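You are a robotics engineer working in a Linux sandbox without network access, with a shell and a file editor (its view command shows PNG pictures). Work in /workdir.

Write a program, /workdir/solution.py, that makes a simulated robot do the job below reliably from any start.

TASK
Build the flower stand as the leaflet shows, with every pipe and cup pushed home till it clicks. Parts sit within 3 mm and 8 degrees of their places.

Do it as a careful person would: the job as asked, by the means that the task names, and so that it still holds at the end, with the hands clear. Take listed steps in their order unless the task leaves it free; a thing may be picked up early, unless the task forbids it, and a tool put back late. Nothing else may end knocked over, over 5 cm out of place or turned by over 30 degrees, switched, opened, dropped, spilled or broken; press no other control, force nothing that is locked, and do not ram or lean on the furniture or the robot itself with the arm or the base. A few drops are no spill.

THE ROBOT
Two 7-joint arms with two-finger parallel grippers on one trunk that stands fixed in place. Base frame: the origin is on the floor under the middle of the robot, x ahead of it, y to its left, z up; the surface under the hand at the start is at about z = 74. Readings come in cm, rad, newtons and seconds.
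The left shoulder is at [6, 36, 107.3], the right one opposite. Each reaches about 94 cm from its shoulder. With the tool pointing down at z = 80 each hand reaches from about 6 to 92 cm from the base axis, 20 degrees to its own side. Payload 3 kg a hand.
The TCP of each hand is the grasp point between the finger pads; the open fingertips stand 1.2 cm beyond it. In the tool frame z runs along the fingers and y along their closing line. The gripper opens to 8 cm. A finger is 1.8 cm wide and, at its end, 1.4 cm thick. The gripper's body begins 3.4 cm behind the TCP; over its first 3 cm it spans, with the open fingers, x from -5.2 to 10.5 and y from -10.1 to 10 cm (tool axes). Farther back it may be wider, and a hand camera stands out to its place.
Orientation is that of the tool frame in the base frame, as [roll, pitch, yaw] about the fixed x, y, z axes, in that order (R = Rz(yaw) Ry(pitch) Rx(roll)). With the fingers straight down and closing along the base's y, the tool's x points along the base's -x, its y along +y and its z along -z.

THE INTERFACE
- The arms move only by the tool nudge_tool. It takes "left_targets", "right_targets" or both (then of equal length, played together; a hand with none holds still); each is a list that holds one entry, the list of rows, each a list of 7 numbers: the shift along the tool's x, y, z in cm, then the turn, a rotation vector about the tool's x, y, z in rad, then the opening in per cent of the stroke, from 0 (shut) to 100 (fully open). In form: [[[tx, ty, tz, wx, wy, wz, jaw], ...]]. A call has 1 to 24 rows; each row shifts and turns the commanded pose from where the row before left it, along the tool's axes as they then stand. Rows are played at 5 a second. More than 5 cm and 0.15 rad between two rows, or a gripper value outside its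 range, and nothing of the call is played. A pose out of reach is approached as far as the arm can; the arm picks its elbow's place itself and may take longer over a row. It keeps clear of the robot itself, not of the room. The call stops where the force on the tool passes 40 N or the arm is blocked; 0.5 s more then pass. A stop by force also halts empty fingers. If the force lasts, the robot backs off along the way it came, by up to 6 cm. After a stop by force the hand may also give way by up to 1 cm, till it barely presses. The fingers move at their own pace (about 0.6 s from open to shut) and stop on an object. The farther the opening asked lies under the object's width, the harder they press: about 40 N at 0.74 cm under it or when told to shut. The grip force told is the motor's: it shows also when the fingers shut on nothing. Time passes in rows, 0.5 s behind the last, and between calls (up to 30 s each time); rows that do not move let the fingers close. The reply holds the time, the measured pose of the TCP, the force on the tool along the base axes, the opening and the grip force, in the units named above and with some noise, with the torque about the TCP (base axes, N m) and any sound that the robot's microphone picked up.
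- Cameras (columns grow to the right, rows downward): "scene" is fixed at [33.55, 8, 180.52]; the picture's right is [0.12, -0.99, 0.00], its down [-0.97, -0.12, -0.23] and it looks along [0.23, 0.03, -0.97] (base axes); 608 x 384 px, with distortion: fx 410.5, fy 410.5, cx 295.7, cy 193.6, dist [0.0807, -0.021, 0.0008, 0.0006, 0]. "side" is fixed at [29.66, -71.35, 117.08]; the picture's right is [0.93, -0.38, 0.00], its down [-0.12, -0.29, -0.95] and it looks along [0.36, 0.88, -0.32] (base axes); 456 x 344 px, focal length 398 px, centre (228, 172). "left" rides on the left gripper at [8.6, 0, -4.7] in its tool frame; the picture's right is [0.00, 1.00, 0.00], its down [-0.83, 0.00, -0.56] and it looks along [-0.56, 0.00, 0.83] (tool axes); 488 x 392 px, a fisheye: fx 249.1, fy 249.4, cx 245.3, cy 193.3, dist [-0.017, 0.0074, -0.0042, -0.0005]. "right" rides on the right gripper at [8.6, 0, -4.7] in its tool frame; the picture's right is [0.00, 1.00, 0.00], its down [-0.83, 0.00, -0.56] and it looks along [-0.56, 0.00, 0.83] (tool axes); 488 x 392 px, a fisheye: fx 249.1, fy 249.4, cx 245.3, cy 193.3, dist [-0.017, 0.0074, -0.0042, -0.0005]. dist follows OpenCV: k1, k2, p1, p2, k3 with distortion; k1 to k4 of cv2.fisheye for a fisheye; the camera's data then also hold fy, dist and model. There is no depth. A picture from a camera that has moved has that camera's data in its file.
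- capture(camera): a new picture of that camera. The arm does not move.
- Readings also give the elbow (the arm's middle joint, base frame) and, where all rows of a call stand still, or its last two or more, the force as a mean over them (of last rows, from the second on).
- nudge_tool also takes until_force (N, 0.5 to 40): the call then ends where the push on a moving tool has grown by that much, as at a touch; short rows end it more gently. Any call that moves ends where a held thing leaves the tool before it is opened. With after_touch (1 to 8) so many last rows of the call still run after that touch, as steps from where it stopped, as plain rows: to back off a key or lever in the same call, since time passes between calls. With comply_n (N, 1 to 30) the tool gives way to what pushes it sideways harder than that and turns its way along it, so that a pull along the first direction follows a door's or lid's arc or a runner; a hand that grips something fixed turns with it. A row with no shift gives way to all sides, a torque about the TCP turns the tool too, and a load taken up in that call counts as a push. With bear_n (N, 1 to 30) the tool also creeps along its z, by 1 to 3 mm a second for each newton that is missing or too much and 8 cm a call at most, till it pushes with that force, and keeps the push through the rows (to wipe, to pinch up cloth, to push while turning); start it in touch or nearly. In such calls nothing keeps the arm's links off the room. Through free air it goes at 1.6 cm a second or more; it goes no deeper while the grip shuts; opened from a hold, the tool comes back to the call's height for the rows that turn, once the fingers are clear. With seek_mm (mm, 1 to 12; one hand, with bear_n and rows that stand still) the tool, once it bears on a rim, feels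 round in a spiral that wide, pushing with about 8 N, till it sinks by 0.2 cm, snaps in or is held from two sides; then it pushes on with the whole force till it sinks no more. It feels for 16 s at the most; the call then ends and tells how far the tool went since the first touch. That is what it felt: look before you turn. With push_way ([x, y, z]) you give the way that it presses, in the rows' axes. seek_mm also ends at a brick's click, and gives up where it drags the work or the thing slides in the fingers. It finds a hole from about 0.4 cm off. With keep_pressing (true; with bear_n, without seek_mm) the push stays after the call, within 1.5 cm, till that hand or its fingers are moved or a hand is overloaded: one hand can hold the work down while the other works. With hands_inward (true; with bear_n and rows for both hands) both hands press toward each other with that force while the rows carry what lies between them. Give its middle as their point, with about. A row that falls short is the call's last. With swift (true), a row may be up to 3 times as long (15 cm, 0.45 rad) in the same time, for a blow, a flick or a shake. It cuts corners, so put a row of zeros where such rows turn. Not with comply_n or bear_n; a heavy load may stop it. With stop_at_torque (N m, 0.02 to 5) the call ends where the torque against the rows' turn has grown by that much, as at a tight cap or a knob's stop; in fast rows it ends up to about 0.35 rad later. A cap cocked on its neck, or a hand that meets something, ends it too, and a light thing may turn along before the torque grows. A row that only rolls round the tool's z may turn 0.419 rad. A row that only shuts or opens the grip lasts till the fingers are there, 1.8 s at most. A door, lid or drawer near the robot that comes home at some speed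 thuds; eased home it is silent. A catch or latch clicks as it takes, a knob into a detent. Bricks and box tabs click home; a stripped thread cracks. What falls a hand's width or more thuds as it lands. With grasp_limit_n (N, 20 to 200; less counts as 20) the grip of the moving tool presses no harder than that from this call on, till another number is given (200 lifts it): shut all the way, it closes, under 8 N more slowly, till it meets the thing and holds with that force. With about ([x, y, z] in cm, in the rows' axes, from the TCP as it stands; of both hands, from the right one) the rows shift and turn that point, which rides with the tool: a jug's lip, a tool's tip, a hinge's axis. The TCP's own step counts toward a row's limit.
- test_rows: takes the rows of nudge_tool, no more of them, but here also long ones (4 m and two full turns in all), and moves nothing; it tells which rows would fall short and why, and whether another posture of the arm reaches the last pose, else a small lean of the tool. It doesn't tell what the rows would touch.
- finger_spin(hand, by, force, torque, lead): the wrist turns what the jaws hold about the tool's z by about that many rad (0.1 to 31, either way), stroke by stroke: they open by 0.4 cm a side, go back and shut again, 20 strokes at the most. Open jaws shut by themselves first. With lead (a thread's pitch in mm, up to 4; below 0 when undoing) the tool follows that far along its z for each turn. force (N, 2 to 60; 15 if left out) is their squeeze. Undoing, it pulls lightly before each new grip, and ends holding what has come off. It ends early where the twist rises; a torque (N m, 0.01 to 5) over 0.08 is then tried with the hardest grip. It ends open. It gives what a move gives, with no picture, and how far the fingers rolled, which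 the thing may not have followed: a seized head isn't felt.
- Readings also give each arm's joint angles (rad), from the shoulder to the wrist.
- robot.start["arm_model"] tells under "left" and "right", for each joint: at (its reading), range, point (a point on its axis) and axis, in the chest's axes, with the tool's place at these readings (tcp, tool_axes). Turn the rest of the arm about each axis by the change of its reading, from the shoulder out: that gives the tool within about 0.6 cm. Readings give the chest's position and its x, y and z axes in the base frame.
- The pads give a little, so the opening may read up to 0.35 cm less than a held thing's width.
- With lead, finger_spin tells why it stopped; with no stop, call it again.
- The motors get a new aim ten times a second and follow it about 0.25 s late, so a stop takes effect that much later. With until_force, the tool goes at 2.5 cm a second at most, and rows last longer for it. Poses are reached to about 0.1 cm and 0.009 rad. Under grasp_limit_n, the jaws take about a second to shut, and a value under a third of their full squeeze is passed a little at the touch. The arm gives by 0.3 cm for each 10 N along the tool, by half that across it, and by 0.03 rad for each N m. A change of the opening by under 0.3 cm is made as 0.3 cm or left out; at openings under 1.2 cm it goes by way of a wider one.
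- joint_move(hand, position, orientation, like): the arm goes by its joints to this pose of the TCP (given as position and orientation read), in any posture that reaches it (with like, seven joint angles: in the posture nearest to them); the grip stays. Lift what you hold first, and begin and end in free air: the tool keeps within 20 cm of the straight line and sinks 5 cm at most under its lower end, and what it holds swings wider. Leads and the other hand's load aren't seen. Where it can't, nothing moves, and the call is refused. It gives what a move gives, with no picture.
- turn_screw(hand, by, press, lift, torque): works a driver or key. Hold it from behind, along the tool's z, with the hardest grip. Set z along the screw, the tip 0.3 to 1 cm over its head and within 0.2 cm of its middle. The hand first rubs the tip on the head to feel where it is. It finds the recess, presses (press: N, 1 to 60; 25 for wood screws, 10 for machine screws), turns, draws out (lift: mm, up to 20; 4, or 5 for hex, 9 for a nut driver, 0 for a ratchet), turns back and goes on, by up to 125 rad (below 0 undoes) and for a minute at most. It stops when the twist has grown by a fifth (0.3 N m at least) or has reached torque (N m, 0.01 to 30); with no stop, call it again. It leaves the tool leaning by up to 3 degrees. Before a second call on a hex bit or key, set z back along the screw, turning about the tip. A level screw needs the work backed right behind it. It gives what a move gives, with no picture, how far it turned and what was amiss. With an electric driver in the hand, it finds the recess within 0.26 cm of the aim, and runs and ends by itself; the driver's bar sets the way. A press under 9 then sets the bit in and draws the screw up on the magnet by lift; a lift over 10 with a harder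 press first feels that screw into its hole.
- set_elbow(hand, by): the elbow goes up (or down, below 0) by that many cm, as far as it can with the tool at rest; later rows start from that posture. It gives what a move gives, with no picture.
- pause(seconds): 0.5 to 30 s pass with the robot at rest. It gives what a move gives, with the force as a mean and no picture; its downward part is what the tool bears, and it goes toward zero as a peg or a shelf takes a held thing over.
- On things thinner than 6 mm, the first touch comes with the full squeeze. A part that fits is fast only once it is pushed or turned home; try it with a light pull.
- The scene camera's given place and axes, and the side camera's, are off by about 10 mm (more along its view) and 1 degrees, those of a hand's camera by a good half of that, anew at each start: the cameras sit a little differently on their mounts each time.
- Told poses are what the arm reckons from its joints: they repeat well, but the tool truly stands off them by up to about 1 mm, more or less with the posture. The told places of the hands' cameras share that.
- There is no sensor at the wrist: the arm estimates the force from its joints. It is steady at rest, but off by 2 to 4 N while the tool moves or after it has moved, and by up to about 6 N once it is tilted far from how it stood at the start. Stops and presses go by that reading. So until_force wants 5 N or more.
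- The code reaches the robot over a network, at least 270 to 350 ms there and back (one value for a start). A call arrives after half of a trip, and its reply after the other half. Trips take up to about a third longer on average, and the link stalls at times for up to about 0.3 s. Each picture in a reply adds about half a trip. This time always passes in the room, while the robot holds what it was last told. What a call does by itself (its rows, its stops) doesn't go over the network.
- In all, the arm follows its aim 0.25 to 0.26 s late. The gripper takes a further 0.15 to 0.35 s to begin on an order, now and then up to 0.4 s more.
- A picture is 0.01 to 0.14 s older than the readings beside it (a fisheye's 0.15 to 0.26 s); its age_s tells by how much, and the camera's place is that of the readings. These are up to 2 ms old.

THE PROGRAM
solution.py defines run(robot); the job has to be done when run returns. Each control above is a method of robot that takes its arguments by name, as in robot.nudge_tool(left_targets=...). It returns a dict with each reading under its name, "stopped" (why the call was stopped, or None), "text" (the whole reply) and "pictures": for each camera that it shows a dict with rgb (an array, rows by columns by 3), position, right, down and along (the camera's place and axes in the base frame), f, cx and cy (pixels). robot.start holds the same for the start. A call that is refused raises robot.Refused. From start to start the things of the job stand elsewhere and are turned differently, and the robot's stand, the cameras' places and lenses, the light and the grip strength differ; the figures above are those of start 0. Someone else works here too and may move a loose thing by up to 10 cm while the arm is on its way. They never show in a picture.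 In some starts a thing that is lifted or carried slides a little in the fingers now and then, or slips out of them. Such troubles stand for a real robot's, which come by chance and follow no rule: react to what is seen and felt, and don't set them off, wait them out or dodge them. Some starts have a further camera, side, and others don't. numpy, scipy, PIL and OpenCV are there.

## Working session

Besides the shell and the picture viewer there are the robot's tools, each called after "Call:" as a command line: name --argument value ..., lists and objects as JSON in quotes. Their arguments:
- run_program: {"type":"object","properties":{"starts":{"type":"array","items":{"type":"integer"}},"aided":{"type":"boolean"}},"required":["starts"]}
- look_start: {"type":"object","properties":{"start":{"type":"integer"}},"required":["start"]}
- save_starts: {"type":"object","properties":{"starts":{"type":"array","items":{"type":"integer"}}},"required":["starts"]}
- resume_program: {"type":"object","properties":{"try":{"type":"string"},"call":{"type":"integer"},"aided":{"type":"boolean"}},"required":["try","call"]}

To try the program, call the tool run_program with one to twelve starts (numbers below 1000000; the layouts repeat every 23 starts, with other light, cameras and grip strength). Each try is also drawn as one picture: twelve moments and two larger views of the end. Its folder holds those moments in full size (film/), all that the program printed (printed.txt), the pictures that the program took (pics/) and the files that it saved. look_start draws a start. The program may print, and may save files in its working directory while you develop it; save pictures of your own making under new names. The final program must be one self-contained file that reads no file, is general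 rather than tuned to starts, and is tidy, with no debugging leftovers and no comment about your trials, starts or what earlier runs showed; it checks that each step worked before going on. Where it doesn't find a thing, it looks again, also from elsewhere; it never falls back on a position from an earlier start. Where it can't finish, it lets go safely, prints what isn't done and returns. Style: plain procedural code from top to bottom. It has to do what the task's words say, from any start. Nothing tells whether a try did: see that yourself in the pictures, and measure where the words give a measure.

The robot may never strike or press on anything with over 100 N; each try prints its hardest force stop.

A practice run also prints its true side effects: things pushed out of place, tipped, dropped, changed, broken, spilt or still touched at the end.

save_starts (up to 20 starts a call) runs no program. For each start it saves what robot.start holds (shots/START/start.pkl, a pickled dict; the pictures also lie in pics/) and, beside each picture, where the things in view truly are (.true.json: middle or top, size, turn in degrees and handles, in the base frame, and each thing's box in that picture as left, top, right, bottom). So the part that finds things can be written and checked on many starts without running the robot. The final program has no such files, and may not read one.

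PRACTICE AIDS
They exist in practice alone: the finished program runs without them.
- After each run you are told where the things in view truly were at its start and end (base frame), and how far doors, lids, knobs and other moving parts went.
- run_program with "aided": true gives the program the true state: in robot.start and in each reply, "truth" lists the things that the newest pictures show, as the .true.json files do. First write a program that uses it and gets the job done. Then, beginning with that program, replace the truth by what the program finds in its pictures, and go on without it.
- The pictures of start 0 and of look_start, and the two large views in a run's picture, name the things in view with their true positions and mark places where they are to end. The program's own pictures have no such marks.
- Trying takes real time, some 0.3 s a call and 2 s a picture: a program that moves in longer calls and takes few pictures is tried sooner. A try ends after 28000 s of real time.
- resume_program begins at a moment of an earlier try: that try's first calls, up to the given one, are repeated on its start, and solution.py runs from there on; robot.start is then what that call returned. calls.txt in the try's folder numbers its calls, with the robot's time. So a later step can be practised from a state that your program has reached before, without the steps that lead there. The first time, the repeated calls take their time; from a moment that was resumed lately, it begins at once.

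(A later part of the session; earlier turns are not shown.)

```bash
cd /workdir; cat dev/p6*.py dev/p7*.py
```

```text
# ---------------------------------------------------------------- planning grips and ways

STATE = {}
BUILT = ["hub"]
SITE = {}
HOVER = 7.0
PAD = 0.35
SWEEP = 13.7

FINGER_BALLS = np.array([(x, y, 1.02, 0.2) for x in (-0.68, 0.68) for y in (0.2, 1.22)]
                        + [(x, 0.72, z, 0.72) for x in (-0.25, 0.25) for z in (0.5, -0.3)]
                        + [(0, 1.35, -1.3, 1.1), (0, 1.5, -2.4, 1.25)])
PALM_BALLS = np.array([(0, y, -5.3, 2.0) for y in np.linspace(-8.4, 8.4, 9)] + [(0, y, -7.5, 2.8) for y in np.linspace(-7.8, 7.8, 6)]
                      + [(x, y, -4.1, 0.7) for x in (-1.1, 1.1) for y in (-1.2, 0, 1.2)]
                      + [(-4.4, y, z, 0.9) for y in (-0.8, 0.8) for z in (-5.1, -6.3, -7.5)]
                      + [(9.2, 0, -6.4, 1.9), (7.2, 0, -7.1, 0.9), (5.7, 0, -7.7, 0.9), (4.2, 0, -8.3, 0.9)]
                      + [(0, 0, -12, 4.8), (0, 0, -16, 5.0), (0, 0, -21, 6.0), (4.7, 4.7, -13.3, 2.8), (4.7, -4.7, -13.3, 2.8)])

# Round stretches by which a part can be held: origin, axis, and for each place on it (height, radius, cost).
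HOLDS = {
    "hub": [((0, 0, 0), Z, [(3.0, 1.35, 0)])],
    "hub side": [((0, 0, 0), -X, [(2.7, 1.35, 0)])],
    "leg": [((0, 0, 0), Z, [(7.1, 1.0, 0), (5.5, 1.0, 0.6)])],
    "upright": [((0, 0, 0), Z, [(8.2, 1.35, 0), (4.8, 1.0, 0.5), (1.5, 1.0, 1.5)])],
    "long riser": [((0, 0, 0), Z, [(8.7, 1.35, 0), (5.2, 1.0, 0.5), (1.5, 1.0, 1.5)])],
    "short riser": [((0, 0, 0), Z, [(5.5, 1.15, 0), (2.2, 0.8, 1.0)])],
    "ring": [((0, 0, 0), Z, [(1.15, 2.9, 0), (1.45, 2.9, 0.1), (1.7, 2.9, 0.4)])],
    "fork": [((5.5, 0, 0), Z, [(6.9, 1.35, 0)]), ((-5.5, 0, 0), Z, [(6.9, 1.15, 0.2)])],
    "fork collar": [((0, 0, 0), Z, [(3.2, 1.3, 0), (3.6, 1.3, 0.3)])],
    "wide cup": [((0, 0, 0), Z, [(4.5, 2.6, 0), (1.0, 1.0, 2.0)])],
    "narrow cup": [((0, 0, 0), Z, [(4.5, 2.0, 0), (1.0, 0.8, 2.0)])],
}
SLANTS = {"ring": (38, 41, 44, 65, 90), "hub side": (12, 20), "fork collar": (70, 80, 90)}


def tool(hand):
    return tool_pose(STATE, hand)


def joints(hand):
    return np.array(STATE[hand + "_joint angles"])


def other(hand):
    return HANDS[hand == "left"]


def load_of(hand):
    return [name for name in HELD if HELD[name] == hand]


def placed(name):
    return tool(HELD[name]) @ POSES[name] if name in HELD else POSES[name]


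def loose_parts():
    return [name for name in PARTS if name in POSES and name not in BUILT and name not in HELD]


def hand_balls(poses, widths, load=()):
    """Balls (x, y, z, radius) that cover the gripper at each of many poses, and what it carries."""
    fingers = FINGER_BALLS + np.broadcast_to(widths, len(poses))[:, None, None] * [0, 0.5, 0, 0]
    rigid = np.vstack([PALM_BALLS] + [table_of(skin_of([name])[::13], [0.3]) for name in load])
    balls = np.concatenate([fingers, fingers * [1, -1, 1, 1], np.tile(rigid, (len(poses), 1, 1))], 1)
    balls[..., :3] = balls[..., :3] @ poses[:, :3, :3].transpose(0, 2, 1) + poses[:, None, :3, 3]
    return balls


def arm_balls(hand, q):
    points = forward(hand, q)[1]
    shoulder, elbow, wrist = points[:, 1], points[:, 3], points[:, 4]
    centres = [(shoulder + elbow) / 2] + [elbow + (wrist - elbow) * share for share in np.linspace(0, 1, 6)]
    return np.concatenate([np.stack(centres, 1), np.full((len(q), len(centres), 1), 8.0)], 2)


def obstacles(without=(), arm=None):
    """The surfaces of the parts, and of one of the arms, as a tree of points."""
    points = [np.zeros((1, 3))] + [carry(placed(name), shape_of(name)["skin"]) for name in PARTS if name in POSES and name not in without]
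    if arm:
        balls = np.vstack([hand_balls(tool(arm)[None], STATE[arm + "_gripper_width"])[0], arm_balls(arm, joints(arm)[None])[0]])
        points += [balls[:, :3] + balls[:, 3:] * unit(np.array(way)) for way in itertools.product((-1, 0, 1), repeat=3)]
    return cKDTree(np.vstack(points))


def clearance(balls, tree, slabs=FIXTURES):
    centres = balls[..., :3]
    return (np.minimum(tree.query(centres, distance_upper_bound=12)[0], slab_gap(centres, slabs)) - balls[..., 3]).min(-1)


def pose_costs(hand, poses, widths, tree, offsets=(0 * Z,), least=0.12):
    """How awkward each tool pose is, also when shifted by the offsets; infinite out of reach or too near anything."""
    gap, widths = np.full(len(poses), 9.0), np.broadcast_to(widths, len(poses))
    for offset in offsets:
        live = gap > least
        gap[live] = np.minimum(gap[live], clearance(hand_balls(poses[live], widths[live]) + [*offset, 0], tree))
    costs, q, live = np.full(len(poses), np.inf), np.zeros((len(poses), 7)), np.flatnonzero(gap > least)
    if len(live):
        q[live], reached = solve_joints(hand, poses[live])
        moved = poses[live].copy()
        moved[:, :3, 3] += offsets[-1]
        far, reached_too = solve_joints(hand, moved, q[live])
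        room = np.minimum(joint_room(hand, q[live]), joint_room(hand, far))
        bend = np.minimum(q[live, 3], far[:, 3])
        free = reached & reached_too & (room > 0.12) & (bend > 0.6) & (clearance(arm_balls(hand, q[live]), tree) > 1)
        cost = (4 * np.maximum(0.55 - room, 0) + 3 * np.maximum(1.05 - bend, 0) + 0.3 * np.maximum(np.abs(q[live, 4]) - 0.6, 0)
                + 2 * np.maximum(least + 0.35 - gap[live], 0) + 0.2 * np.maximum(least + 2 - gap[live], 0))
        costs[live[free]] = cost[free]
    return costs, q


def grips_of(hold, pose):
    """The ways to hold a part at this pose from above: tool poses in the part's frame, its width, the opening and a cost for each."""
    rows, flips = [], (-1,) if hold == "hub side" else (1, -1)
    for origin, axis, places in HOLDS[hold]:
        up = pose[2, :3] - pose[2, :3] @ axis * axis
        first = unit(up) if np.linalg.norm(up) > 0.5 else np.roll(axis, 1)
        for swing, slant in itertools.product(range(0, 360, 15), np.radians(SLANTS.get(hold, range(-90, 91, 15)))):
            out = turn(axis, swing) @ first
            z, x = -math.sin(slant) * axis - math.cos(slant) * out, math.sin(slant) * out - math.cos(slant) * axis
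            y = np.cross(z, x)
            if z @ pose[2, :3] > -0.55 or abs(y @ pose[2, :3]) > 0.35 or hold == "fork" and abs(y[0]) < 0.85:
                continue
            for (height, radius, cost), flip, lift, spare in itertools.product(places, flips, (0, 0.3, 0.6), (0.7, 0.3)):
                G = frame(np.column_stack([flip * x, flip * y, z]), origin + height * axis + lift * out - PAD * z)
                rows.append((G, 2 * radius, 2 * (radius + spare),
                             cost + lift ** 2 + 1.5 * (0.7 - spare) + 2 * abs(y @ pose[2, :3]) + 0.25 * (flip < 0) + 0.3 * (1 + z @ pose[2, :3])))
    return [np.array(column) for column in zip(*rows)]


def sweep(*corners):
    """Offsets at short steps along a way that begins with no offset."""
    corners = [0 * Z, *corners]
    return [a + (b - a) * t for a, b in zip(corners, corners[1:]) for t in np.linspace(0, 1, 2 + int(math.dist(a, b) / 2))[1:]]


def picks_of(hand, hold, pose, tree):
    """The grips that this hand can take on a part at this pose."""
    grips = grips_of(hold, pose)
    if not grips:
        return None
    poses, widths, openings, costs = grips
    more, q = pose_costs(hand, pose @ poses, openings, tree, [0 * Z] + sweep(HOVER * Z))
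    free = np.isfinite(more)
    costs = costs + more + RANDOM.uniform(0, 0.15 * min(STATE["setbacks"], 4), len(costs))
    return dict(grip=poses[free], width=widths[free], opening=openings[free], cost=costs[free], q=q[free]) if free.any() else None


def best_plan(hand, picks, goals, tree, offsets, tries=4):
    """The cheapest pair of a pick and a goal for the part that this hand can bring together, or None."""
    if picks is None:
        return None
    poses = np.asarray(goals)[None] @ picks["grip"][:, None]
    lean = 1 + poses[..., 2, 2]
    guess = np.where(lean < 0.55, picks["cost"][:, None] + 2 * lean ** 2 + 2 * np.abs(poses[..., 2, 1]), np.inf).ravel()
    order, best = np.argsort(guess)[:np.isfinite(guess).sum()], None
    for batch in [order[i:i + 400] for i in range(0, len(order), 400)][:tries]:
        if best and guess[batch[0]] > best["cost"]:
            break
        which, goal = np.unravel_index(batch, poses.shape[:2])
        more, q = pose_costs(hand, poses[which, goal], picks["opening"][which], tree, [0 * Z] + offsets)
        costs = guess[batch] + more + 0.12 * np.abs(q - picks["q"][which]).max(1)
        i = costs.argmin()
        if costs[i] < (best["cost"] if best else np.inf):
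            best = dict({key: picks[key][which[i]] for key in picks}, hand=hand, goal=goals[goal[i]], cost=costs[i])
    return best


def cheapest(plans):
    return min(filter(None, plans), key=lambda plan: plan["cost"], default=None)


def find_way(hand, goal, q_goal, width):
    """Tool poses along a clear way to the goal: up, across with the joints turning evenly, and down. Yields the best first."""
    load, start = load_of(hand), tool(hand)
    tree, tight = obstacles(load, other(hand)), []

    def gaps(poses, q):
        return np.minimum(clearance(hand_balls(poses, width, load), tree), clearance(arm_balls(hand, q), tree))

    def column(pose, q, height):
        poses, postures = [pose], [q]
        while poses[-1][2, 3] + 1 < height:
            above = shifted(poses[-1], 2 * Z)
            q, reached = solve_joints(hand, above[None], postures[-1])
            if not reached[0]:
                break
            poses.append(above)
            postures.append(q[0])
        return poses, postures

    def across(a, b):
        q = np.linspace(a, b, 3 + int(np.abs(a - b).max() / 0.08))[1:-1]
        return list(forward(hand, q)[0]), list(q)

    ends = gaps(np.array([start, goal]), np.array([joints(hand), q_goal]))
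    lowest = min(start[2, 3], goal[2, 3])
    for drawn_in, height in itertools.product((0, 0.5), lowest + np.array([0, 4, 9, 15, 22, 30, 38])):
        rise, fall = column(start, joints(hand), height), column(goal, q_goal, height)
        via = (rise[1][-1] + fall[1][-1]) / 2 - [0, drawn_in, 0, 0, 0, 0, 0]
        legs = [rise, across(rise[1][-1], via), across(via, fall[1][-1]), (fall[0][::-1], fall[1][::-1])]
        poses, q = (np.array([item for leg in legs for item in leg[i]]) for i in (0, 1))
        wanted = np.minimum.reduce([end - 0.3 + 0.25 * np.linalg.norm(poses[:, :3, 3] - pose[:3, 3], axis=1)
                                    for end, pose in zip(ends, (start, goal))] + [np.full(len(poses), 3.0)])
        gap = gaps(poses, q)
        if (gap > wanted).all():
            yield poses
        elif (gap > np.minimum(wanted, 0.5)).all():
            tight.append(((wanted - gap).max(), poses))
    yield from (poses for _, poses in sorted(tight, key=lambda way: way[0]))


# Where each part goes: the part that takes it, its origin there, and how far it slides on.
JOINTS = {
    "leg": ("hub", (DEPTH, 0, 0), DEPTH), "upright": ("hub", (0, 0, 2.1), DEPTH), "ring": ("upright", (0, 0, -0.75), 10.05),
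    "fork": ("upright", (0, 0, 7.5), DEPTH), "long riser": ("fork", (5.5, 0, 6.2), DEPTH), "short riser": ("fork", (-5.5, 0, 6.2), DEPTH),
    "wide cup": ("long riser", (0, 0, 8.0), DEPTH), "narrow cup": ("short riser", (0, 0, 4.8), DEPTH),
}


def seat_of(name):
    parent, spot, _ = JOINTS[kind_of(name)]
    hub, base = placed("hub"), placed(parent)
    return frame(align(hub[:3, 2], base[:3, 2]) @ hub[:3, :3] @ turn(Y, 90 * (name in LEGS)), carry(base, spot))


def plan_fitting(name):
    """The best way to take a part from where it lies straight to its seat, or None."""
    seat, depth = seat_of(name), JOINTS[kind_of(name)][2]
    goals = [seat @ frame(turn(Z, spin)) for spin in range(0, 360, 90 if name == "fork" else 15)]
    way_out = (depth + 1) * seat[:3, 2]
    bracing = "right" if load_of("right") else None
    return cheapest(best_plan(hand, picks_of(hand, kind_of(name), POSES[name], obstacles(arm=bracing)), goals,
                              obstacles([name], bracing), sweep(way_out, way_out + 4 * Z))
                    for hand in (["left"] if name in LEGS else HANDS))


def could_fit(name, pose):
    """What fitting a part from this pose would cost once its turn has come; infinite if it cannot be done."""
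    known = dict(POSES)
    for part in [part for part in loose_parts() if in_the_way(part)] + (BUILT[1:] if name in LEGS else []):
        del POSES[part]
    if name in LEGS or len(BUILT) <= len(LEGS):
        POSES["hub"] = SITE["pose"]
    for part in PARTS[len(LEGS) + 1:PARTS.index(name)]:
        if part not in BUILT:
            POSES[part] = seat_of(part)
    POSES[name] = pose
    plan = plan_fitting(name)
    POSES.update(known)
    for part in set(POSES) - set(known):
        del POSES[part]
    return plan["cost"] if plan else np.inf


def in_the_way(name, site=None):
    """Whether a part lies where the legs are fed in and swung round."""
    local = carry(inverse(SITE["pose"] if site is None else site), skin_of([name]))
    return bool((np.hypot(local[:, 0], local[:, 1]) < SWEEP + 1.3 + 3 * (local[:, 2] > 1.8)).any()
                or (np.hypot(local[:, 0] - SWEEP, local[:, 1]) < 3.6).any())


def choose_site():
    """The hub's pose on the board for building: room to swing the legs, easy for both arms, and with little to clear away."""
    sites = np.array([frame(turn(Z, feed), carry(POSES["board"], [x, y, 2.15]))
                      for x, y, feed in itertools.product(range(-4, 5, 2), range(-10, 11), range(60, 121, 15))])
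    rim = np.vstack([SWEEP * around(SWEEP, 1.5), (SWEEP + 2.8) * X]) - 0.6 * Z
    empty = obstacles(PARTS)
    sites = sites[[slab_gap(carry(site, rim), FIXTURES[1:]).min() > 1.2 for site in sites]]
    require(len(sites), "there is no room on the board")
    costs = (pose_costs("right", sites @ frame(down(0, -16), -2.7 * X), 4, empty, [0 * Z, HOVER * Z])[0]
             + pose_costs("left", sites @ frame(down(0, 30), 9 * X + 0.5 * Z), 4, empty, [0 * Z, HOVER * Z])[0])
    require(np.isfinite(costs.min()), "the arms cannot meet over the board")
    for i in np.flatnonzero(costs < costs.min() + 2):
        costs[i] += (sum((1.5 if name in LEGS else 0.5) * in_the_way(name, sites[i]) for name in loose_parts())
                     + 0.02 * math.dist(sites[i, :2, 3], POSES["board"][:2, 3]) + 0.3 * abs(sites[i, 0, 0]) - 100)
    SITE["pose"] = sites[costs.argmin()]


def stands_free(name, pose, tree):
    """Whether a part could be left at this pose: on an even surface, apart from other things and from the stand."""
    skin = carry(pose, shape_of(name)["skin"])
    feet = skin[skin[:, 2] < skin[:, 2].min() + 0.25]
    feet = (feet[::len(feet) // 10 + 1, None] + 1.2 * around(1, 1)).reshape(-1, 3)
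    skin = skin[::5]
    if feet[0, 2] < TABLE + 0.5:
        cells = np.clip(np.int32((skin[:, :2] - BARE["low"]) / 0.5), 0, np.array(BARE["room"].shape) - 1)
        if BARE["room"][tuple(cells.T)].min() < 2:
            return False
    return (np.abs(slab_gap(feet, holes=True)).max() < 0.4 and slab_gap(skin + 0.5 * Z).min() > 0.3
            and slab_gap(skin, ["rest", "leaflet"]).min() > skin[:, 2].min() - TABLE - 0.1
            and tree.query(skin, distance_upper_bound=4)[0].min() > 3.2
            and np.linalg.norm(skin[:, :2] - SITE["pose"][:2, 3], axis=1).min() > SWEEP + 4.5)


def plan_parking(name):
    """A way to put a part aside so that it can be fitted from there later, or None."""
    pose, tree = POSES[name], obstacles([name])
    picks = {hand: picks_of(hand, kind_of(name), pose, obstacles()) for hand in HANDS}
    spots = carry(POSES["board"], [(x, y, 0) for x in np.arange(-21, 25, 3) for y in np.arange(-66, 67, 3)])
    spots[:, 2] = TABLE + 6
    spots[:, 2] -= slab_gap(spots, FIXTURES[:2])
    spots = spots[np.argsort(np.linalg.norm(spots - SITE["pose"][:3, 3] + 6 * X, axis=1) + RANDOM.uniform(0, 3 * STATE["setbacks"], len(spots)))]
    for lean, roll, _ in sorted(RESTS[kind_of(name)], key=lambda rest: -resting(name, *rest[:2])[2, :3] @ pose[2, :3] if name == "fork"
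                                else abs(rest[0] - angle(pose[:3, 2], Z))):
        rest = resting(name, lean, roll)
        spins = [0] if name == "fork" or lean == 0 else [round(math.degrees(math.atan2(pose[2, 1], -pose[2, 0])))] if abs(pose[2, 2]) < 0.7 else range(0, 360, 30)
        found = []
        for hand in [hand for hand in HANDS if picks[hand]]:
            shoulder, tried = ARMS[hand]["points"][0], []
            for spot in spots[np.linalg.norm(spots - shoulder, axis=1) < 86]:
                if len(tried) == 5 or any(math.dist(spot, past) < 7 for past in tried):
                    continue
                goals = [frame(turn(Z, yaw), spot) @ rest for yaw in range(0, 360, 30)]
                goals = [goal for goal in goals if stands_free(name, goal, tree)]
                if len(goals) > 3:
                    tried.append(spot)
                    goals.sort(key=lambda goal: -goal[:2, 2] @ unit(spot - shoulder)[:2])
                    for goal in goals[::2]:
                        plan = best_plan(hand, picks[hand], [goal @ frame(turn(Z, spin)) for spin in spins], tree, sweep(HOVER * Z), 1)
                        if plan:
                            plan["cost"] += (could_fit(name, goal) if name != "hub" else 0) + math.dist(spot, pose[:3, 3]) / 40
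                            if np.isfinite(plan["cost"]):
                                found.append(plan)
                                break
                    if found and found[-1]["hand"] == hand:
                        break
        if found:
            return cheapest(found)
    return None


# ---------------------------------------------------------------- moving the arms

JAWS = {hand: 8.0 for hand in HANDS}


def require(condition, trouble):
    if not condition:
        raise RuntimeError(trouble)


def take_readings(reply):
    STATE.update(reply)
    STATE["clicks"] += sum("heard" in line and ("snap" in line or "click" in line) for line in reply["text"].splitlines())


def rows_through(hand, poses, step, swing):
    """Rows that lead the tool through the poses at an even pace, none longer than step (cm) or swing (rad)."""
    poses = [tool(hand), *poses]
    moves = [(b[:3, 3] - a[:3, 3], rotvec(a[:3, :3].T @ b[:3, :3])) for a, b in zip(poses, poses[1:])]
    marks = np.cumsum([0] + [max(np.linalg.norm(shift) / step, np.linalg.norm(spin) / swing, 1e-6) for shift, spin in moves])
    rows, last = [], poses[0]
    for share in np.interp(np.linspace(0, marks[-1], math.ceil(marks[-1]) + 1)[1:], marks, np.arange(len(marks))):
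        i = min(int(share), len(moves) - 1)
        pose = shifted(poses[i] @ twist(np.r_[0, 0, 0, moves[i][1] * (share - i)]), moves[i][0] * (share - i))
        change, last = inverse(last) @ pose, pose
        rows.append([*change[:3, 3].tolist(), *rotvec(change[:3, :3]).tolist(), JAWS[hand] / 0.08])
    return rows


def play(robot, hand, rows, until_force=None):
    """Plays rows. Tells whether they ended early at the force asked; any other stop is a trouble."""
    for i in range(0, len(rows), 24):
        options = {"until_force": until_force} if until_force else {}
        take_readings(robot.nudge_tool(**{hand + "_targets": [rows[i:i + 24]]}, **options))
        if STATE["stopped"]:
            require(until_force and "as was asked" in STATE["stopped"], "the %s arm %s" % (hand, STATE["stopped"]))
            return True
    return False


def still(hand):
    return [[0.0] * 6 + [JAWS[hand] / 0.08]]


def move(robot, hand, goal, step=1.5, until_force=None):
    return play(robot, hand, rows_through(hand, [goal], step, 0.06) + still(hand), until_force)


def set_jaws(robot, hand, opening):
    JAWS[hand] = min(float(opening), 8.0)
    play(robot, hand, still(hand) * 2)


def in_reach(robot, hand, poses):
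    coarse = max(1.0, len(rows_through(hand, poses, 6, 0.2)) / 23)
    return "fall short" not in robot.test_rows(**{hand + "_targets": [rows_through(hand, poses, 6 * coarse, 0.2 * coarse)]})["text"]


def arrived(hand, goal):
    change = inverse(tool(hand)) @ goal
    return np.linalg.norm(change[:3, 3]) < 1.5 and np.linalg.norm(rotvec(change[:3, :3])) < 0.08


def travel(robot, hand, goal):
    """Takes the tool to the goal by a way that keeps the arm and its load clear of everything known."""
    q_goal, reached = solve_joints(hand, goal[None])
    require(reached[0], "a pose is out of the %s arm's reach" % hand)
    width = max(STATE[hand + "_gripper_width"], JAWS[hand])
    for poses in itertools.islice(find_way(hand, goal, q_goal[0], width), 5):
        if in_reach(robot, hand, poses[1:]):
            play(robot, hand, rows_through(hand, poses[1:], 3.5, 0.13) + still(hand))
            require(arrived(hand, goal), "the %s arm fell short" % hand)
            return
    require(False, "the %s arm has no clear way" % hand)


def down(yaw, pitch=0):
    return turn(Z, yaw) @ np.diag([-1.0, 1.0, -1.0]) @ turn(Y, pitch)


def park(robot, hand):
    """Takes an empty hand out of the other's way, to its own side."""
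    side = np.sign(ARMS[hand]["points"][0, 1])
    goal = frame(down(20 * side), [42, 56 * side, 104])
    if not load_of(hand) and not arrived(hand, goal):
        travel(robot, hand, goal)


def look(robot, hand):
    return make_view(hand, robot.capture(camera=hand)["pictures"][hand], STATE)


def look_at(robot, hand, target, distance):
    """A view of a spot from about above it, from the nearest pose that is free."""
    out = target - ARMS[hand]["points"][0]
    azimuth, poses, costs = math.degrees(math.atan2(out[1], out[0])), [], []
    for yaw, pitch, back, farther in itertools.product((0, -35, 35), (14, 4, -6, -16), (0, 6, 12, 20), (0, 7, 14)):
        R = down(0.7 * azimuth + yaw, pitch)
        eye = target - back * unit(out * [1, 1, 0]) - (distance + farther) * R @ MOUNTS[hand][:3, 2]
        poses.append(frame(R, eye - R @ MOUNTS[hand][:3, 3]))
        costs.append(abs(yaw) / 70 + (14 - pitch) / 30 + back / 8 + farther / 8)
    costs = costs + pose_costs(hand, np.array(poses), 8.0, obstacles(arm=other(hand)), least=4)[0]
    require(np.isfinite(costs.min()), "the %s hand finds no place to look from" % hand)
    JAWS[hand] = 8.0
    travel(robot, hand, poses[costs.argmin()])
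    return look(robot, hand)
```

```bash
cd /workdir; cat dev/p8*.py dev/tail.py dev/mock.py dev/build.sh
```

```text
# ---------------------------------------------------------------- the job

SEARCH_ORDER = ["block"] + LEGS + ["hub", "wide cup", "narrow cup", "ring", "upright", "fork", "long riser", "short riser"]
UNCLICKED = []
CLOSE = [10, 8, 6, 4, 3, 3, 2, 2]


def body_of(name):
    """The names of the things that move as one with this one."""
    return list(BUILT) if name == "hub" else [name]


def first_look(robot):
    """Finds the board, and how the cameras sit on their mounts."""
    views = [make_view(hand, robot.start["pictures"][hand], robot.start) for hand in HANDS if hand in robot.start["pictures"]]
    for x, y in ((64, 22), (52, 28), (74, 18)):
        views += [look_at(robot, hand, np.array([x, side * y, TABLE]), 46) for hand, side in (("right", -1), ("left", 1))]
        if find_board(views):
            return views
    del POSES["board"]
    require(False, "the work board is not in sight")


def survey(robot):
    """Looks over the table from twelve places and finds every thing that lies there."""
    first = "block" not in POSES
    earlier, views = first_look(robot) if first else [], []
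    jitter = np.append(RANDOM.uniform(-4, 4, 2), 0) * (STATE["setbacks"] > 0)
    for hand, lanes in (("right", (-8, -26, -45)), ("left", (38, 20, 3))):
        park(robot, other(hand))
        for x, y in zip((-10, 8, 8, -10, -10, 8), np.repeat(lanes, 2)):
            views.append(look_at(robot, hand, POSES["board"][:3, 3] + [x, y, 0] + jitter, 31))
    if first:
        calibrate(earlier + views, ["board"], [8, 6, 4, 3, 2, 2])
    POSES.pop("leaflet", None)
    find_leaflet(earlier + views)
    missing = [name for name in SEARCH_ORDER if name == "hub" or name not in BUILT]
    for name in [name for name in missing if name in POSES]:
        near = best_views(body_of(name), views)
        fit([(body_of(name), [0.5, 0.5, 0.2, 0.3, 0.3, 3] if name == "block" or len(body_of(name)) > 1 else [0.5, 0.5, 0.2, 4, 4, 6])], near, [4, 3, 2, 2])
        if worth_of(body_of(name), near) > 0.5:
            missing.remove(name)
        elif len(body_of(name)) == 1:
            del POSES[name]
    space = edge_layers(views, POSES["board"][:2, 3] - [27, 70], POSES["board"][:2, 3] + [33, 60])
    for name in missing:
        worth = locate(body_of(name), views, space, [0.9] if name == "block" else (0.2, 0.9, 2.5))
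        note("found", name, worth, carry(POSES[name], middle_of(name)), angle(POSES[name][:3, 2], Z))  # DEV
        if worth < 0.25:
            print("I do not see the %s." % name)
            if len(body_of(name)) == 1:
                del POSES[name]
    if first:
        calibrate(views, [name for name in POSES if name != "leaflet"], [3, 2, 2, 2])
    if "rest" not in POSES and any(leg in POSES for leg in LEGS):
        find_rest(views)
    find_bare_table(views)
    require("block" in POSES and "hub" in POSES, "the hub or the block is not in sight")
    if not SITE:
        choose_site()


def confirm(names, views):
    """Fits a lying thing, and the loose things round it, to close pictures, which must bear them out."""
    single = len(names) == 1
    fit([(names, [0.5, 0.5, 0.2, 4, 4, 6] if single else [0.5, 0.5, 0.15, 0.6, 0.6, 3])], views, CLOSE)
    if single and names[0] not in UNCLICKED:
        POSES[names[0]] = shifted(POSES[names[0]], -Z * np.clip(floor_gap(names), -0.5, 0.5))
        fit([(names, [0.3, 0.3, 0.05, 2, 2, 3])], views, [4, 3, 2, 2])
    share = support(names, views)[0]
    note("confirm", names[0], share)  # DEV
    require(share > 0.3, "the %s is not where it was" % names[0])
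    if len(views) == 1:
        tree = cKDTree(skin_of(names))
        for name in loose_parts():
            if name not in names and tree.query(skin_of([name])[::10])[0].min() < 10:
                fit([([name], [0.2, 0.2, 0.1, 1, 1, 2])], views, [5, 4, 3, 2])
                share, length = support([name], views)
                note("neighbour", name, share, length)  # DEV
                require(share > 0.22 or length < 60, "the %s is not where it was" % name)


def take_hold(hand, names):
    for name in names:
        POSES[name], HELD[name] = inverse(tool(hand)) @ POSES[name], hand


def pick(robot, plan, names):
    """Grips a thing as planned. Returns False, with nothing touched, if a closer look calls for another plan."""
    hand, grip = plan["hand"], plan["grip"]
    park(robot, other(hand))
    JAWS[hand] = plan["opening"]
    note("pick", names[0], hand, plan["cost"], (POSES[names[0]] @ grip)[:3, 3], angle((POSES[names[0]] @ grip)[:3, 2], -Z), (plan["goal"] @ grip)[:3, 3], angle((plan["goal"] @ grip)[:3, 2], -Z))  # DEV
    travel(robot, hand, shifted(POSES[names[0]] @ grip, HOVER * Z))
    views = [look(robot, hand)]
    confirm(names, views)
    goal = POSES[names[0]] @ grip
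    if not np.isfinite(pose_costs(hand, goal[None], JAWS[hand], obstacles(), [0 * Z] + sweep(HOVER * Z), -0.05)[0][0]):
        return False
    touched = play(robot, hand, rows_through(hand, [shifted(goal, 4 * Z), goal], 0.5, 0.04) + still(hand), 12)
    require(not touched, "the fingers met something beside the %s" % names[0])
    confirm(names, views + [look(robot, hand)])
    goal = POSES[names[0]] @ grip
    note("pick correction", names[0], carry(inverse(tool(hand)), goal[:3, 3]))  # DEV
    require(math.dist(goal[:3, 3], tool(hand)[:3, 3]) < 1.0, "the %s has moved" % names[0])
    if math.dist(goal[:3, 3], tool(hand)[:3, 3]) > 0.08:
        move(robot, hand, frame(tool(hand)[:3, :3], goal[:3, 3]), 0.3)
    set_jaws(robot, hand, 0)
    require(abs(STATE[hand + "_gripper_width"] + 0.15 - plan["width"]) < 0.45, "the fingers missed the %s" % names[0])
    take_hold(hand, names)
    return True


def lift(robot, hand, height=HOVER):
    move(robot, hand, shifted(tool(hand), height * Z))


def check_hold(hand, name, views):
    """Measures how a part lies in the fingers."""
    require(STATE[hand + "_gripper_width"] > 1.0, "the %s has slipped from the fingers" % name)
    before = POSES[name]  # DEV
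    fit([([name], [0.3, 0.08, 0.3, 2, 6, 2])], views, [14, 11] + CLOSE)
    share = support([name], views)[0]
    note("hold", name, share, (inverse(before) @ POSES[name])[:3, 3], np.degrees(rotvec(POSES[name][:3, :3] @ before[:3, :3].T)))  # DEV
    require(share > 0.3, "the %s has shifted in the fingers" % name)


def push_on(hand, way, free):
    return float((np.array(free) - STATE[hand + "_ft_force"]) @ way)


def advance(robot, hand, way, distance, step, until_force):
    """Goes along a line till the force has grown by so much. Tells whether it has."""
    return play(robot, hand, rows_through(hand, [shifted(tool(hand), distance * way)], step, 1), until_force)


def let_go(robot, hand, opening, way=-Z, free=None):
    """Takes off what push is left, opens the fingers and goes up."""
    if free is not None and push_on(hand, way, free) > 3:
        move(robot, hand, shifted(tool(hand), -0.025 * push_on(hand, way, free) * way), 0.3)
    for name in load_of(hand):
        POSES[name] = placed(name)
        del HELD[name]
    set_jaws(robot, hand, opening)
    lift(robot, hand)


def put_down(robot, plan, name):
    hand = plan["hand"]
    lift(robot, hand)
    travel(robot, hand, shifted(plan["goal"] @ inverse(POSES[name]), HOVER * Z))
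    check_hold(hand, name, [look(robot, hand)])
    goal = plan["goal"] @ inverse(POSES[name])
    require(not move(robot, hand, shifted(goal, 0.6 * Z), 0.5, 10), "the %s met something on its way down" % name)
    free = STATE[hand + "_ft_force"]
    require(advance(robot, hand, -Z, 1.4, 0.12, 5), "nothing bears the %s" % name)
    let_go(robot, hand, plan["opening"], -Z, free)


def push_home(robot, hand, name, way, free, clicks):
    for force in (20, 27, 34):
        if STATE["clicks"] == clicks:
            advance(robot, hand, way, 1.8, 0.1, max(5, force - push_on(hand, way, free)))
            note("push", name, push_on(hand, way, free), STATE["clicks"] - clicks)  # DEV
    require(STATE["clicks"] > clicks, "the %s did not click" % name)


def sight_seat(hand, name, views):
    """Measures the held part and the part that is to take it in the same pictures."""
    parent = JOINTS[kind_of(name)][0]
    check_hold(hand, name, views)
    before = seat_of(name)  # DEV
    fit([(BUILT, [0.3, 0.3, 0.3, 3, 3, 3] if "hub" in HELD else [0.4, 0.4, 0.12, 0.3, 0.3, 1.5])], views, CLOSE)
    if parent != "hub":
        fit([([parent], [0.1, 0.1, 0.08, 0.4, 0.4, 0.7])], views, [3, 2, 2, 2])
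    share = support([parent], views)[0]
    note("seat", name, share, seat_of(name)[:3, 3], seat_of(name)[:3, 3] - before[:3, 3])  # DEV
    require(share > 0.25, "the %s is not where it was" % parent)


def insert(robot, plan, name):
    """Brings the held part to its seat, slides it in, pushes it home and lets go."""
    hand, depth, spin = plan["hand"], JOINTS[kind_of(name)][2], inverse(seat_of(name)) @ plan["goal"]

    def tool_at(out):
        return seat_of(name) @ frame(p=out * Z) @ spin @ inverse(POSES[name])

    lift(robot, hand)
    travel(robot, hand, shifted(tool_at(depth + 1), 4 * Z))
    views = [look(robot, hand)]
    sight_seat(hand, name, views)
    require(not move(robot, hand, tool_at(depth + 1), 0.5, 10), "the %s met something on its way in" % name)
    clicks = STATE["clicks"]
    for aside in [0 * X] + [r * (turn(Z, a) @ X) for r in (0.17, 0.35) for a in (0, 180, 90, 270)]:
        sight_seat(hand, name, views + [look(robot, hand)])
        seat = seat_of(name)
        way, aside = -seat[:3, 2], seat[:3, :3] @ aside
        require(not move(robot, hand, shifted(tool_at(depth + 0.5), aside), 0.3, 10), "the %s met something on its way in" % name)
        note("aim", name, carry(inverse(seat), placed(name)[:3, 3]), angle(placed(name)[:3, 2], seat[:3, 2]))  # DEV
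        free = STATE[hand + "_ft_force"]
        play(robot, hand, rows_through(hand, [shifted(tool_at(0.15), aside)], 0.2, 1), 6)
        note("probe", name, carry(inverse(seat), placed(name)[:3, 3]), STATE[hand + "_ft_force"], free)  # DEV
        if (seat[:3, 3] - placed(name)[:3, 3]) @ way < 1.15:
            break
        move(robot, hand, tool_at(depth + 1), 0.5)
    else:
        require(False, "the %s does not go in" % name)
    if name == "ring":
        advance(robot, hand, way, 1.0, 0.12, max(5, 5 - push_on(hand, way, free)))
    elif name == "fork":
        UNCLICKED.append(name)
    else:
        push_home(robot, hand, name, way, free, clicks)
    let_go(robot, hand, plan["opening"], way, free)
    POSES[name] = seat_of(name) @ spin
    if "hub" in HELD:
        take_hold(HELD["hub"], [name])
    BUILT.append(name)


def press_fork(robot):
    """Takes the fork, which stands loose in the upright, by its middle, lines it up with the legs and pushes it home."""
    plan = cheapest(best_plan(hand, picks_of(hand, "fork collar", POSES["fork"], obstacles()), [POSES["fork"]], obstacles(), [])
                    for hand in HANDS)
    require(plan, "the fork's middle is out of reach")
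    hand = plan["hand"]
    if pick(robot, plan, ["fork"]):
        fork, clicks, free = placed("fork"), STATE["clicks"], STATE[hand + "_ft_force"]
        bar = fork[:3, 0] @ POSES["hub"][:3, :3]
        askew = (math.degrees(math.atan2(bar[1], bar[0])) + 45) % 90 - 45
        note("askew", askew)  # DEV
        if abs(askew) > 0.8:
            move(robot, hand, fork @ frame(turn(Z, -askew)) @ inverse(POSES["fork"]), 0.3)
        push_home(robot, hand, "fork", -Z, free, clicks)
        let_go(robot, hand, plan["opening"], -Z, free)
        POSES["fork"][:3, 3] = seat_of("fork")[:3, 3]
        UNCLICKED.remove("fork")


def put_aside(robot, names):
    """Moves one of these parts, or else a neighbour that hems it in, to where it is in no one's way and easy to take."""
    tree = cKDTree(skin_of(names))
    others = [name for name in loose_parts() + (BUILT if len(BUILT) == 1 else []) if name not in names]
    gaps = {name: tree.query(skin_of([name])[::5])[0].min() for name in others}
    for name in names + sorted((name for name in others if gaps[name] < 8), key=gaps.get):
        plan = plan_parking(name)
        if plan:
            print("Putting the %s aside." % name)
            if pick(robot, plan, [name]):
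                put_down(robot, plan, name)
            return
    require(False, "the %s cannot be taken" % names[0])


def bring_hub(robot):
    goals = [SITE["pose"] @ frame(turn(Z, spin)) for spin in range(0, 360, 90)]
    plan = cheapest(best_plan(hand, picks_of(hand, "hub", POSES["hub"], obstacles()), goals, obstacles(["hub"]), sweep(HOVER * Z))
                    for hand in HANDS)
    if plan is None:
        put_aside(robot, ["hub"])
    elif pick(robot, plan, ["hub"]):
        put_down(robot, plan, "hub")


def fit_leg(robot, name):
    """The right hand turns the next free socket toward the left hand and backs the hub while that one pushes a leg in."""
    if len(BUILT) == 1:
        POSES["hub"] = max((POSES["hub"] @ frame(turn(Z, spin)) for spin in range(0, 360, 90)), key=lambda T: T[:3, 0] @ SITE["pose"][:3, 0])
    goal = shifted(SITE["pose"], 0.2 * Z)
    brace = best_plan("right", picks_of("right", "hub side", POSES["hub"], obstacles()), [goal], obstacles(BUILT), sweep(HOVER * Z))
    require(brace, "the hub cannot be held")
    if not pick(robot, brace, list(BUILT)):
        return
    start = shifted(placed("hub"), 0.2 * Z)
    spin = rotvec(goal[:3, :3] @ start[:3, :3].T)
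    way = [frame(Rotation.from_rotvec(spin * t).as_matrix() @ start[:3, :3], start[:3, 3] + t * (goal - start)[:3, 3]) for t in np.linspace(0, 1, 20)]
    play(robot, "right", rows_through("right", [pose @ inverse(POSES["hub"]) for pose in way], 0.6, 0.08) + still("right"))
    plan = plan_fitting(name)
    require(plan, "the left hand cannot bring a leg to the hub")
    if pick(robot, plan, [name]):
        insert(robot, plan, name)
    move(robot, "right", shifted(tool("right"), Z * (SITE["pose"] - placed("hub"))[2, 3]), 0.2)
    let_go(robot, "right", brace["opening"])
    if name in BUILT:
        POSES["hub"] = POSES["hub"] @ frame(turn(Z, -90))


def next_step(robot):
    """Does the next thing that the leaflet asks for, or the next thing needed to make room for it."""
    if UNCLICKED:
        return press_fork(robot)
    name = PARTS[len(BUILT)]
    require(name in POSES, "the %s is not in sight" % name)
    if name in LEGS:
        blocking = [part for part in loose_parts() if in_the_way(part)]
        if blocking:
            put_aside(robot, sorted(blocking, key=lambda part: -skin_of([part])[:, 2].max()))
        elif len(BUILT) == 1 and math.dist(POSES["hub"][:3, 3], SITE["pose"][:3, 3]) > 2:
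            bring_hub(robot)
        elif np.isinf(could_fit(name, POSES[name])):
            put_aside(robot, [name])
        else:
            fit_leg(robot, name)
    else:
        plan = plan_fitting(name)
        if plan is None:
            put_aside(robot, [name])
        elif pick(robot, plan, [name]):
            insert(robot, plan, name)


def free_hands(robot):
    for hand in HANDS:
        if STATE[hand + "_gripper_width"] < 0.5:
            for name in load_of(hand):
                del HELD[name], POSES[name]
        elif load_of(hand):
            free = STATE[hand + "_ft_force"]
            advance(robot, hand, -Z, 30, 0.4, 6)
        let_go(robot, hand, min(STATE[hand + "_gripper_width"] + 1.2, 8))


def run(robot):
    read_arms(robot.start)
    STATE.update(robot.start, clicks=0, setbacks=0)
    lost = True
    for _ in range(90):
        try:
            if lost:
                survey(robot)
                lost = False
            if len(BUILT) == len(PARTS) or STATE["setbacks"] > MOST_SETBACKS:
                break
            next_step(robot)
        except (RuntimeError, robot.Refused) as trouble:
            print("Setback: %s." % trouble)
            STATE["setbacks"] += 1
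            lost = True
            free_hands(robot)
            if STATE["setbacks"] > MOST_SETBACKS:
                break
    for hand in HANDS:
        park(robot, hand)
    left = UNCLICKED + [name for name in PARTS if name not in BUILT]
    print("Not done: %s." % ", ".join(left) if left else "The flower stand is built.")


import pickle, traceback, time as _time
MOST_SETBACKS = 3
_LOG, _run, _look, _NOTES = [], run, look, open("notes.txt", "w", buffering=1)
np.set_printoptions(precision=2, suppress=True, linewidth=200)
_print = print


def note(*a):
    _print("%4.0f v%d" % (STATE.get("time", 0), len(_LOG) - 1), *[x if isinstance(x, str) else np.round(x, 2) for x in a], file=_NOTES)


def print(*a):
    note(*a)
    if not a[0].startswith("Putting"):
        _print("%.0f" % STATE.get("time", 0), *a)


def look(robot, hand):
    reply = robot.capture(camera=hand)
    picture = reply["pictures"][hand]
    _LOG.append(dict(hand=hand, state={k: v for k, v in STATE.items() if k not in ("pictures", "arm_model", "truth")}, truth=reply.get("truth"),
                     picture=dict(picture, rgb=cv2.imencode(".png", picture["rgb"])[1]), poses=dict(POSES), held=dict(HELD), mounts=dict(MOUNTS),
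                     casts=dict(CASTS), built=list(BUILT), site=dict(SITE)))
    with open("views.pkl", "ab") as f:
        pickle.dump(_LOG[-1], f)
    _LOG[-1] = None
    return make_view(hand, picture, STATE)


class _Proxy:
    def __init__(self, robot):
        self.robot, self.start, self.Refused = robot, robot.start, robot.Refused

    def __getattr__(self, name):
        def call(**kw):
            reply = getattr(self.robot, name)(**kw)
            extra = [l for l in reply.get("text", "").split("\n") if not l.startswith(("time", "left_", "right_", "chest")) and "allow a turn" not in l
                     and "as was asked" not in l and "every row is in reach" not in l]
            if name != "capture" and extra:
                note("  TEXT", name, " | ".join(extra)[:400])
            if name == "nudge_tool":
                h = "left" if "left_targets" in kw else "right"
                _CALLS.write("%.1f %s rows %d uf %s %s p %s F %s w %s q %s\n" % (reply["time"], h[0], len(kw[h + "_targets"][0]), kw.get("until_force"), "STOP" if reply["stopped"] else "",
                             reply[h + "_position"], reply[h + "_ft_force"], reply[h + "_gripper_width"], np.round(reply[h + "_joint angles"], 2)))
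            return reply
        return call


_CALLS = open("moves.txt", "w", buffering=1)


def run(robot):
    pickle.dump(robot.start, open("start.pkl", "wb"))
    t = _time.time()
    try:
        _run(_Proxy(robot))
    except Exception:
        _print(traceback.format_exc()[-900:])
    _print("real %.0f cpu %.0f" % (_time.time() - t, _time.process_time()))
# kinematic stand-in for the robot: checks plans and logic on the true layouts, without pictures
exec(open('/workdir/dev/lib.py').read())
cv2.setNumThreads(1)
MOST_SETBACKS=2
def note(*a): pass
class Mock:
    class Refused(Exception): pass
    def __init__(s,n):
        s.start=pickle.load(open('/workdir/shots/%d/start.pkl'%n,'rb')); read_arms(s.start); s.t=0; s.calls=0; s.worst=9
        s.q={h:np.array(s.start[h+'_joint angles']) for h in HANDS}; s.T={h:tool_pose(s.start,h) for h in HANDS}; s.w={h:8. for h in HANDS}
    def reply(s,stopped=None,text=''):
        r=dict(stopped=stopped,text=text,time=s.t)
        for h in HANDS: r.update({h+'_position':s.T[h][:3,3].copy(),h+'_orientation':Rotation.from_matrix(s.T[h][:3,:3]).as_euler('xyz'),h+'_joint angles':s.q[h],h+'_gripper_width':s.w[h],h+'_ft_force':[0,0,0]})
        return r
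    def nudge_tool(s,until_force=None,**kw):
        (k,(rows,)),=kw.items(); h=k[:-8]; assert len(rows)<=24; s.calls+=1; s.t+=.85
        for r in rows:
            assert np.linalg.norm(r[:3])<=5 and np.linalg.norm(r[3:6])<=.15 and 0<=r[6]<=100,r
            s.t+=max(.2,np.linalg.norm(r[:3])/2.5 if until_force else 0)
            s.T[h]=s.T[h]@twist(np.array(r[:6])); q,ok=solve_joints(h,s.T[h][None],s.q[h]); s.q[h]=q[0]
            if not ok[0]: print('   !! out of reach',h,s.T[h][:3,3],q[0])
            s.w[h]=r[6]*.08 if r[6]>0 else s.width[h]
            if until_force==5 and np.linalg.norm(r[:3])>0: return s.reply('as was asked') 
            if until_force and until_force>15: return s.reply('as was asked','heard: snap')
        return s.reply()
    def test_rows(s,**kw):
        (k,(rows,)),=kw.items(); assert len(rows)<=24; s.t+=.35; return dict(text='ok')
def look(robot,hand): robot.t+=1; return None
def confirm(names,views): pass
def check_hold(*a): pass
def sight_seat(*a): pass
_pick=pick
def pick(robot,plan,names):
    robot.width=dict(getattr(robot,'width',{}),**{plan['hand']:plan['width']-.12}); P=POSES[names[0]]@plan['grip']; G=plan['goal']@plan['grip']
    if VERB: print('  %3.0fs %-11s %s cost %.1f open %.1f  pick %s tilt %.0f  goal %s tilt %.0f'%(robot.t,names[0],plan['hand'][0],plan['cost'],plan['opening']-plan['width'],P[:3,3].round(0),angle(P[:3,2],-Z),G[:3,3].round(0),angle(G[:3,2],-Z)))
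    SUM.append('%s%s%.1f'%(names[0][:2],'.' if plan['hand']=='left' else ':',plan['cost']) if names[0] not in LEGS[1:] and not (names[0]=='hub' and len(BUILT)>1) else ''); return _pick(robot,plan,names)
_put=put_down
def put_down(robot,plan,name): _put(robot,plan,name); POSES[name]=plan['goal']; SUM.append('>')
def survey(robot):
    if not SITE: choose_site(); SUM.append('site %s %.0f |'%((SITE['pose'][:2,3]-POSES['board'][:2,3]).round(0),angle(SITE['pose'][:3,0],X)))
def prepare(n):
    reset(); views,L=load(RUNS[n]); P,M,C=pickle.load(open('/workdir/tmp/gt%d.pkl'%n,'rb')); POSES.update(P); MOUNTS.update(M); CASTS.update(C)
    if POSES['board'][0,0]<0: POSES['board']=POSES['board']@frame(turn(Z,180))
    for v in views: v['free']=free_range(v)
    find_leaflet(views); find_bare_table(views)
    for k in PARTS: POSES[k]=shifted(POSES[k],-Z*floor_gap([k]))
    BUILT[1:]=[]; SITE.clear(); UNCLICKED.clear(); JAWS.update(left=8.,right=8.)
if __name__=='__main__':
  VERB='-v' in sys.argv
  for n in [int(a) for a in sys.argv[1:] if a.isdigit()]:
    prepare(n); SUM=[]; t0=time.time(); m=Mock(n); _print=print
    if not VERB: print=lambda *a: SUM.append('[%s]'%a[0]) if not a[0].startswith(('Putting','The fl')) else None
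    run(m); print=_print
    print(n,'cpu %.0f robot %.0f calls %d'%(time.time()-t0,m.t,m.calls),' '.join(x for x in SUM if x),flush=True)
#!/bin/bash
# build.sh        -> development build with logging;  build.sh final -> clean build
cd /workdir/dev
if [ "$1" = final ]; then cat p[0-9]_*.py | grep -v '# DEV$' > ../solution.py; else cat p[0-9]_*.py tail.py > ../solution.py; fi
python3 -c "import ast;ast.parse(open('/workdir/solution.py').read())"; wc -l ../solution.py
```

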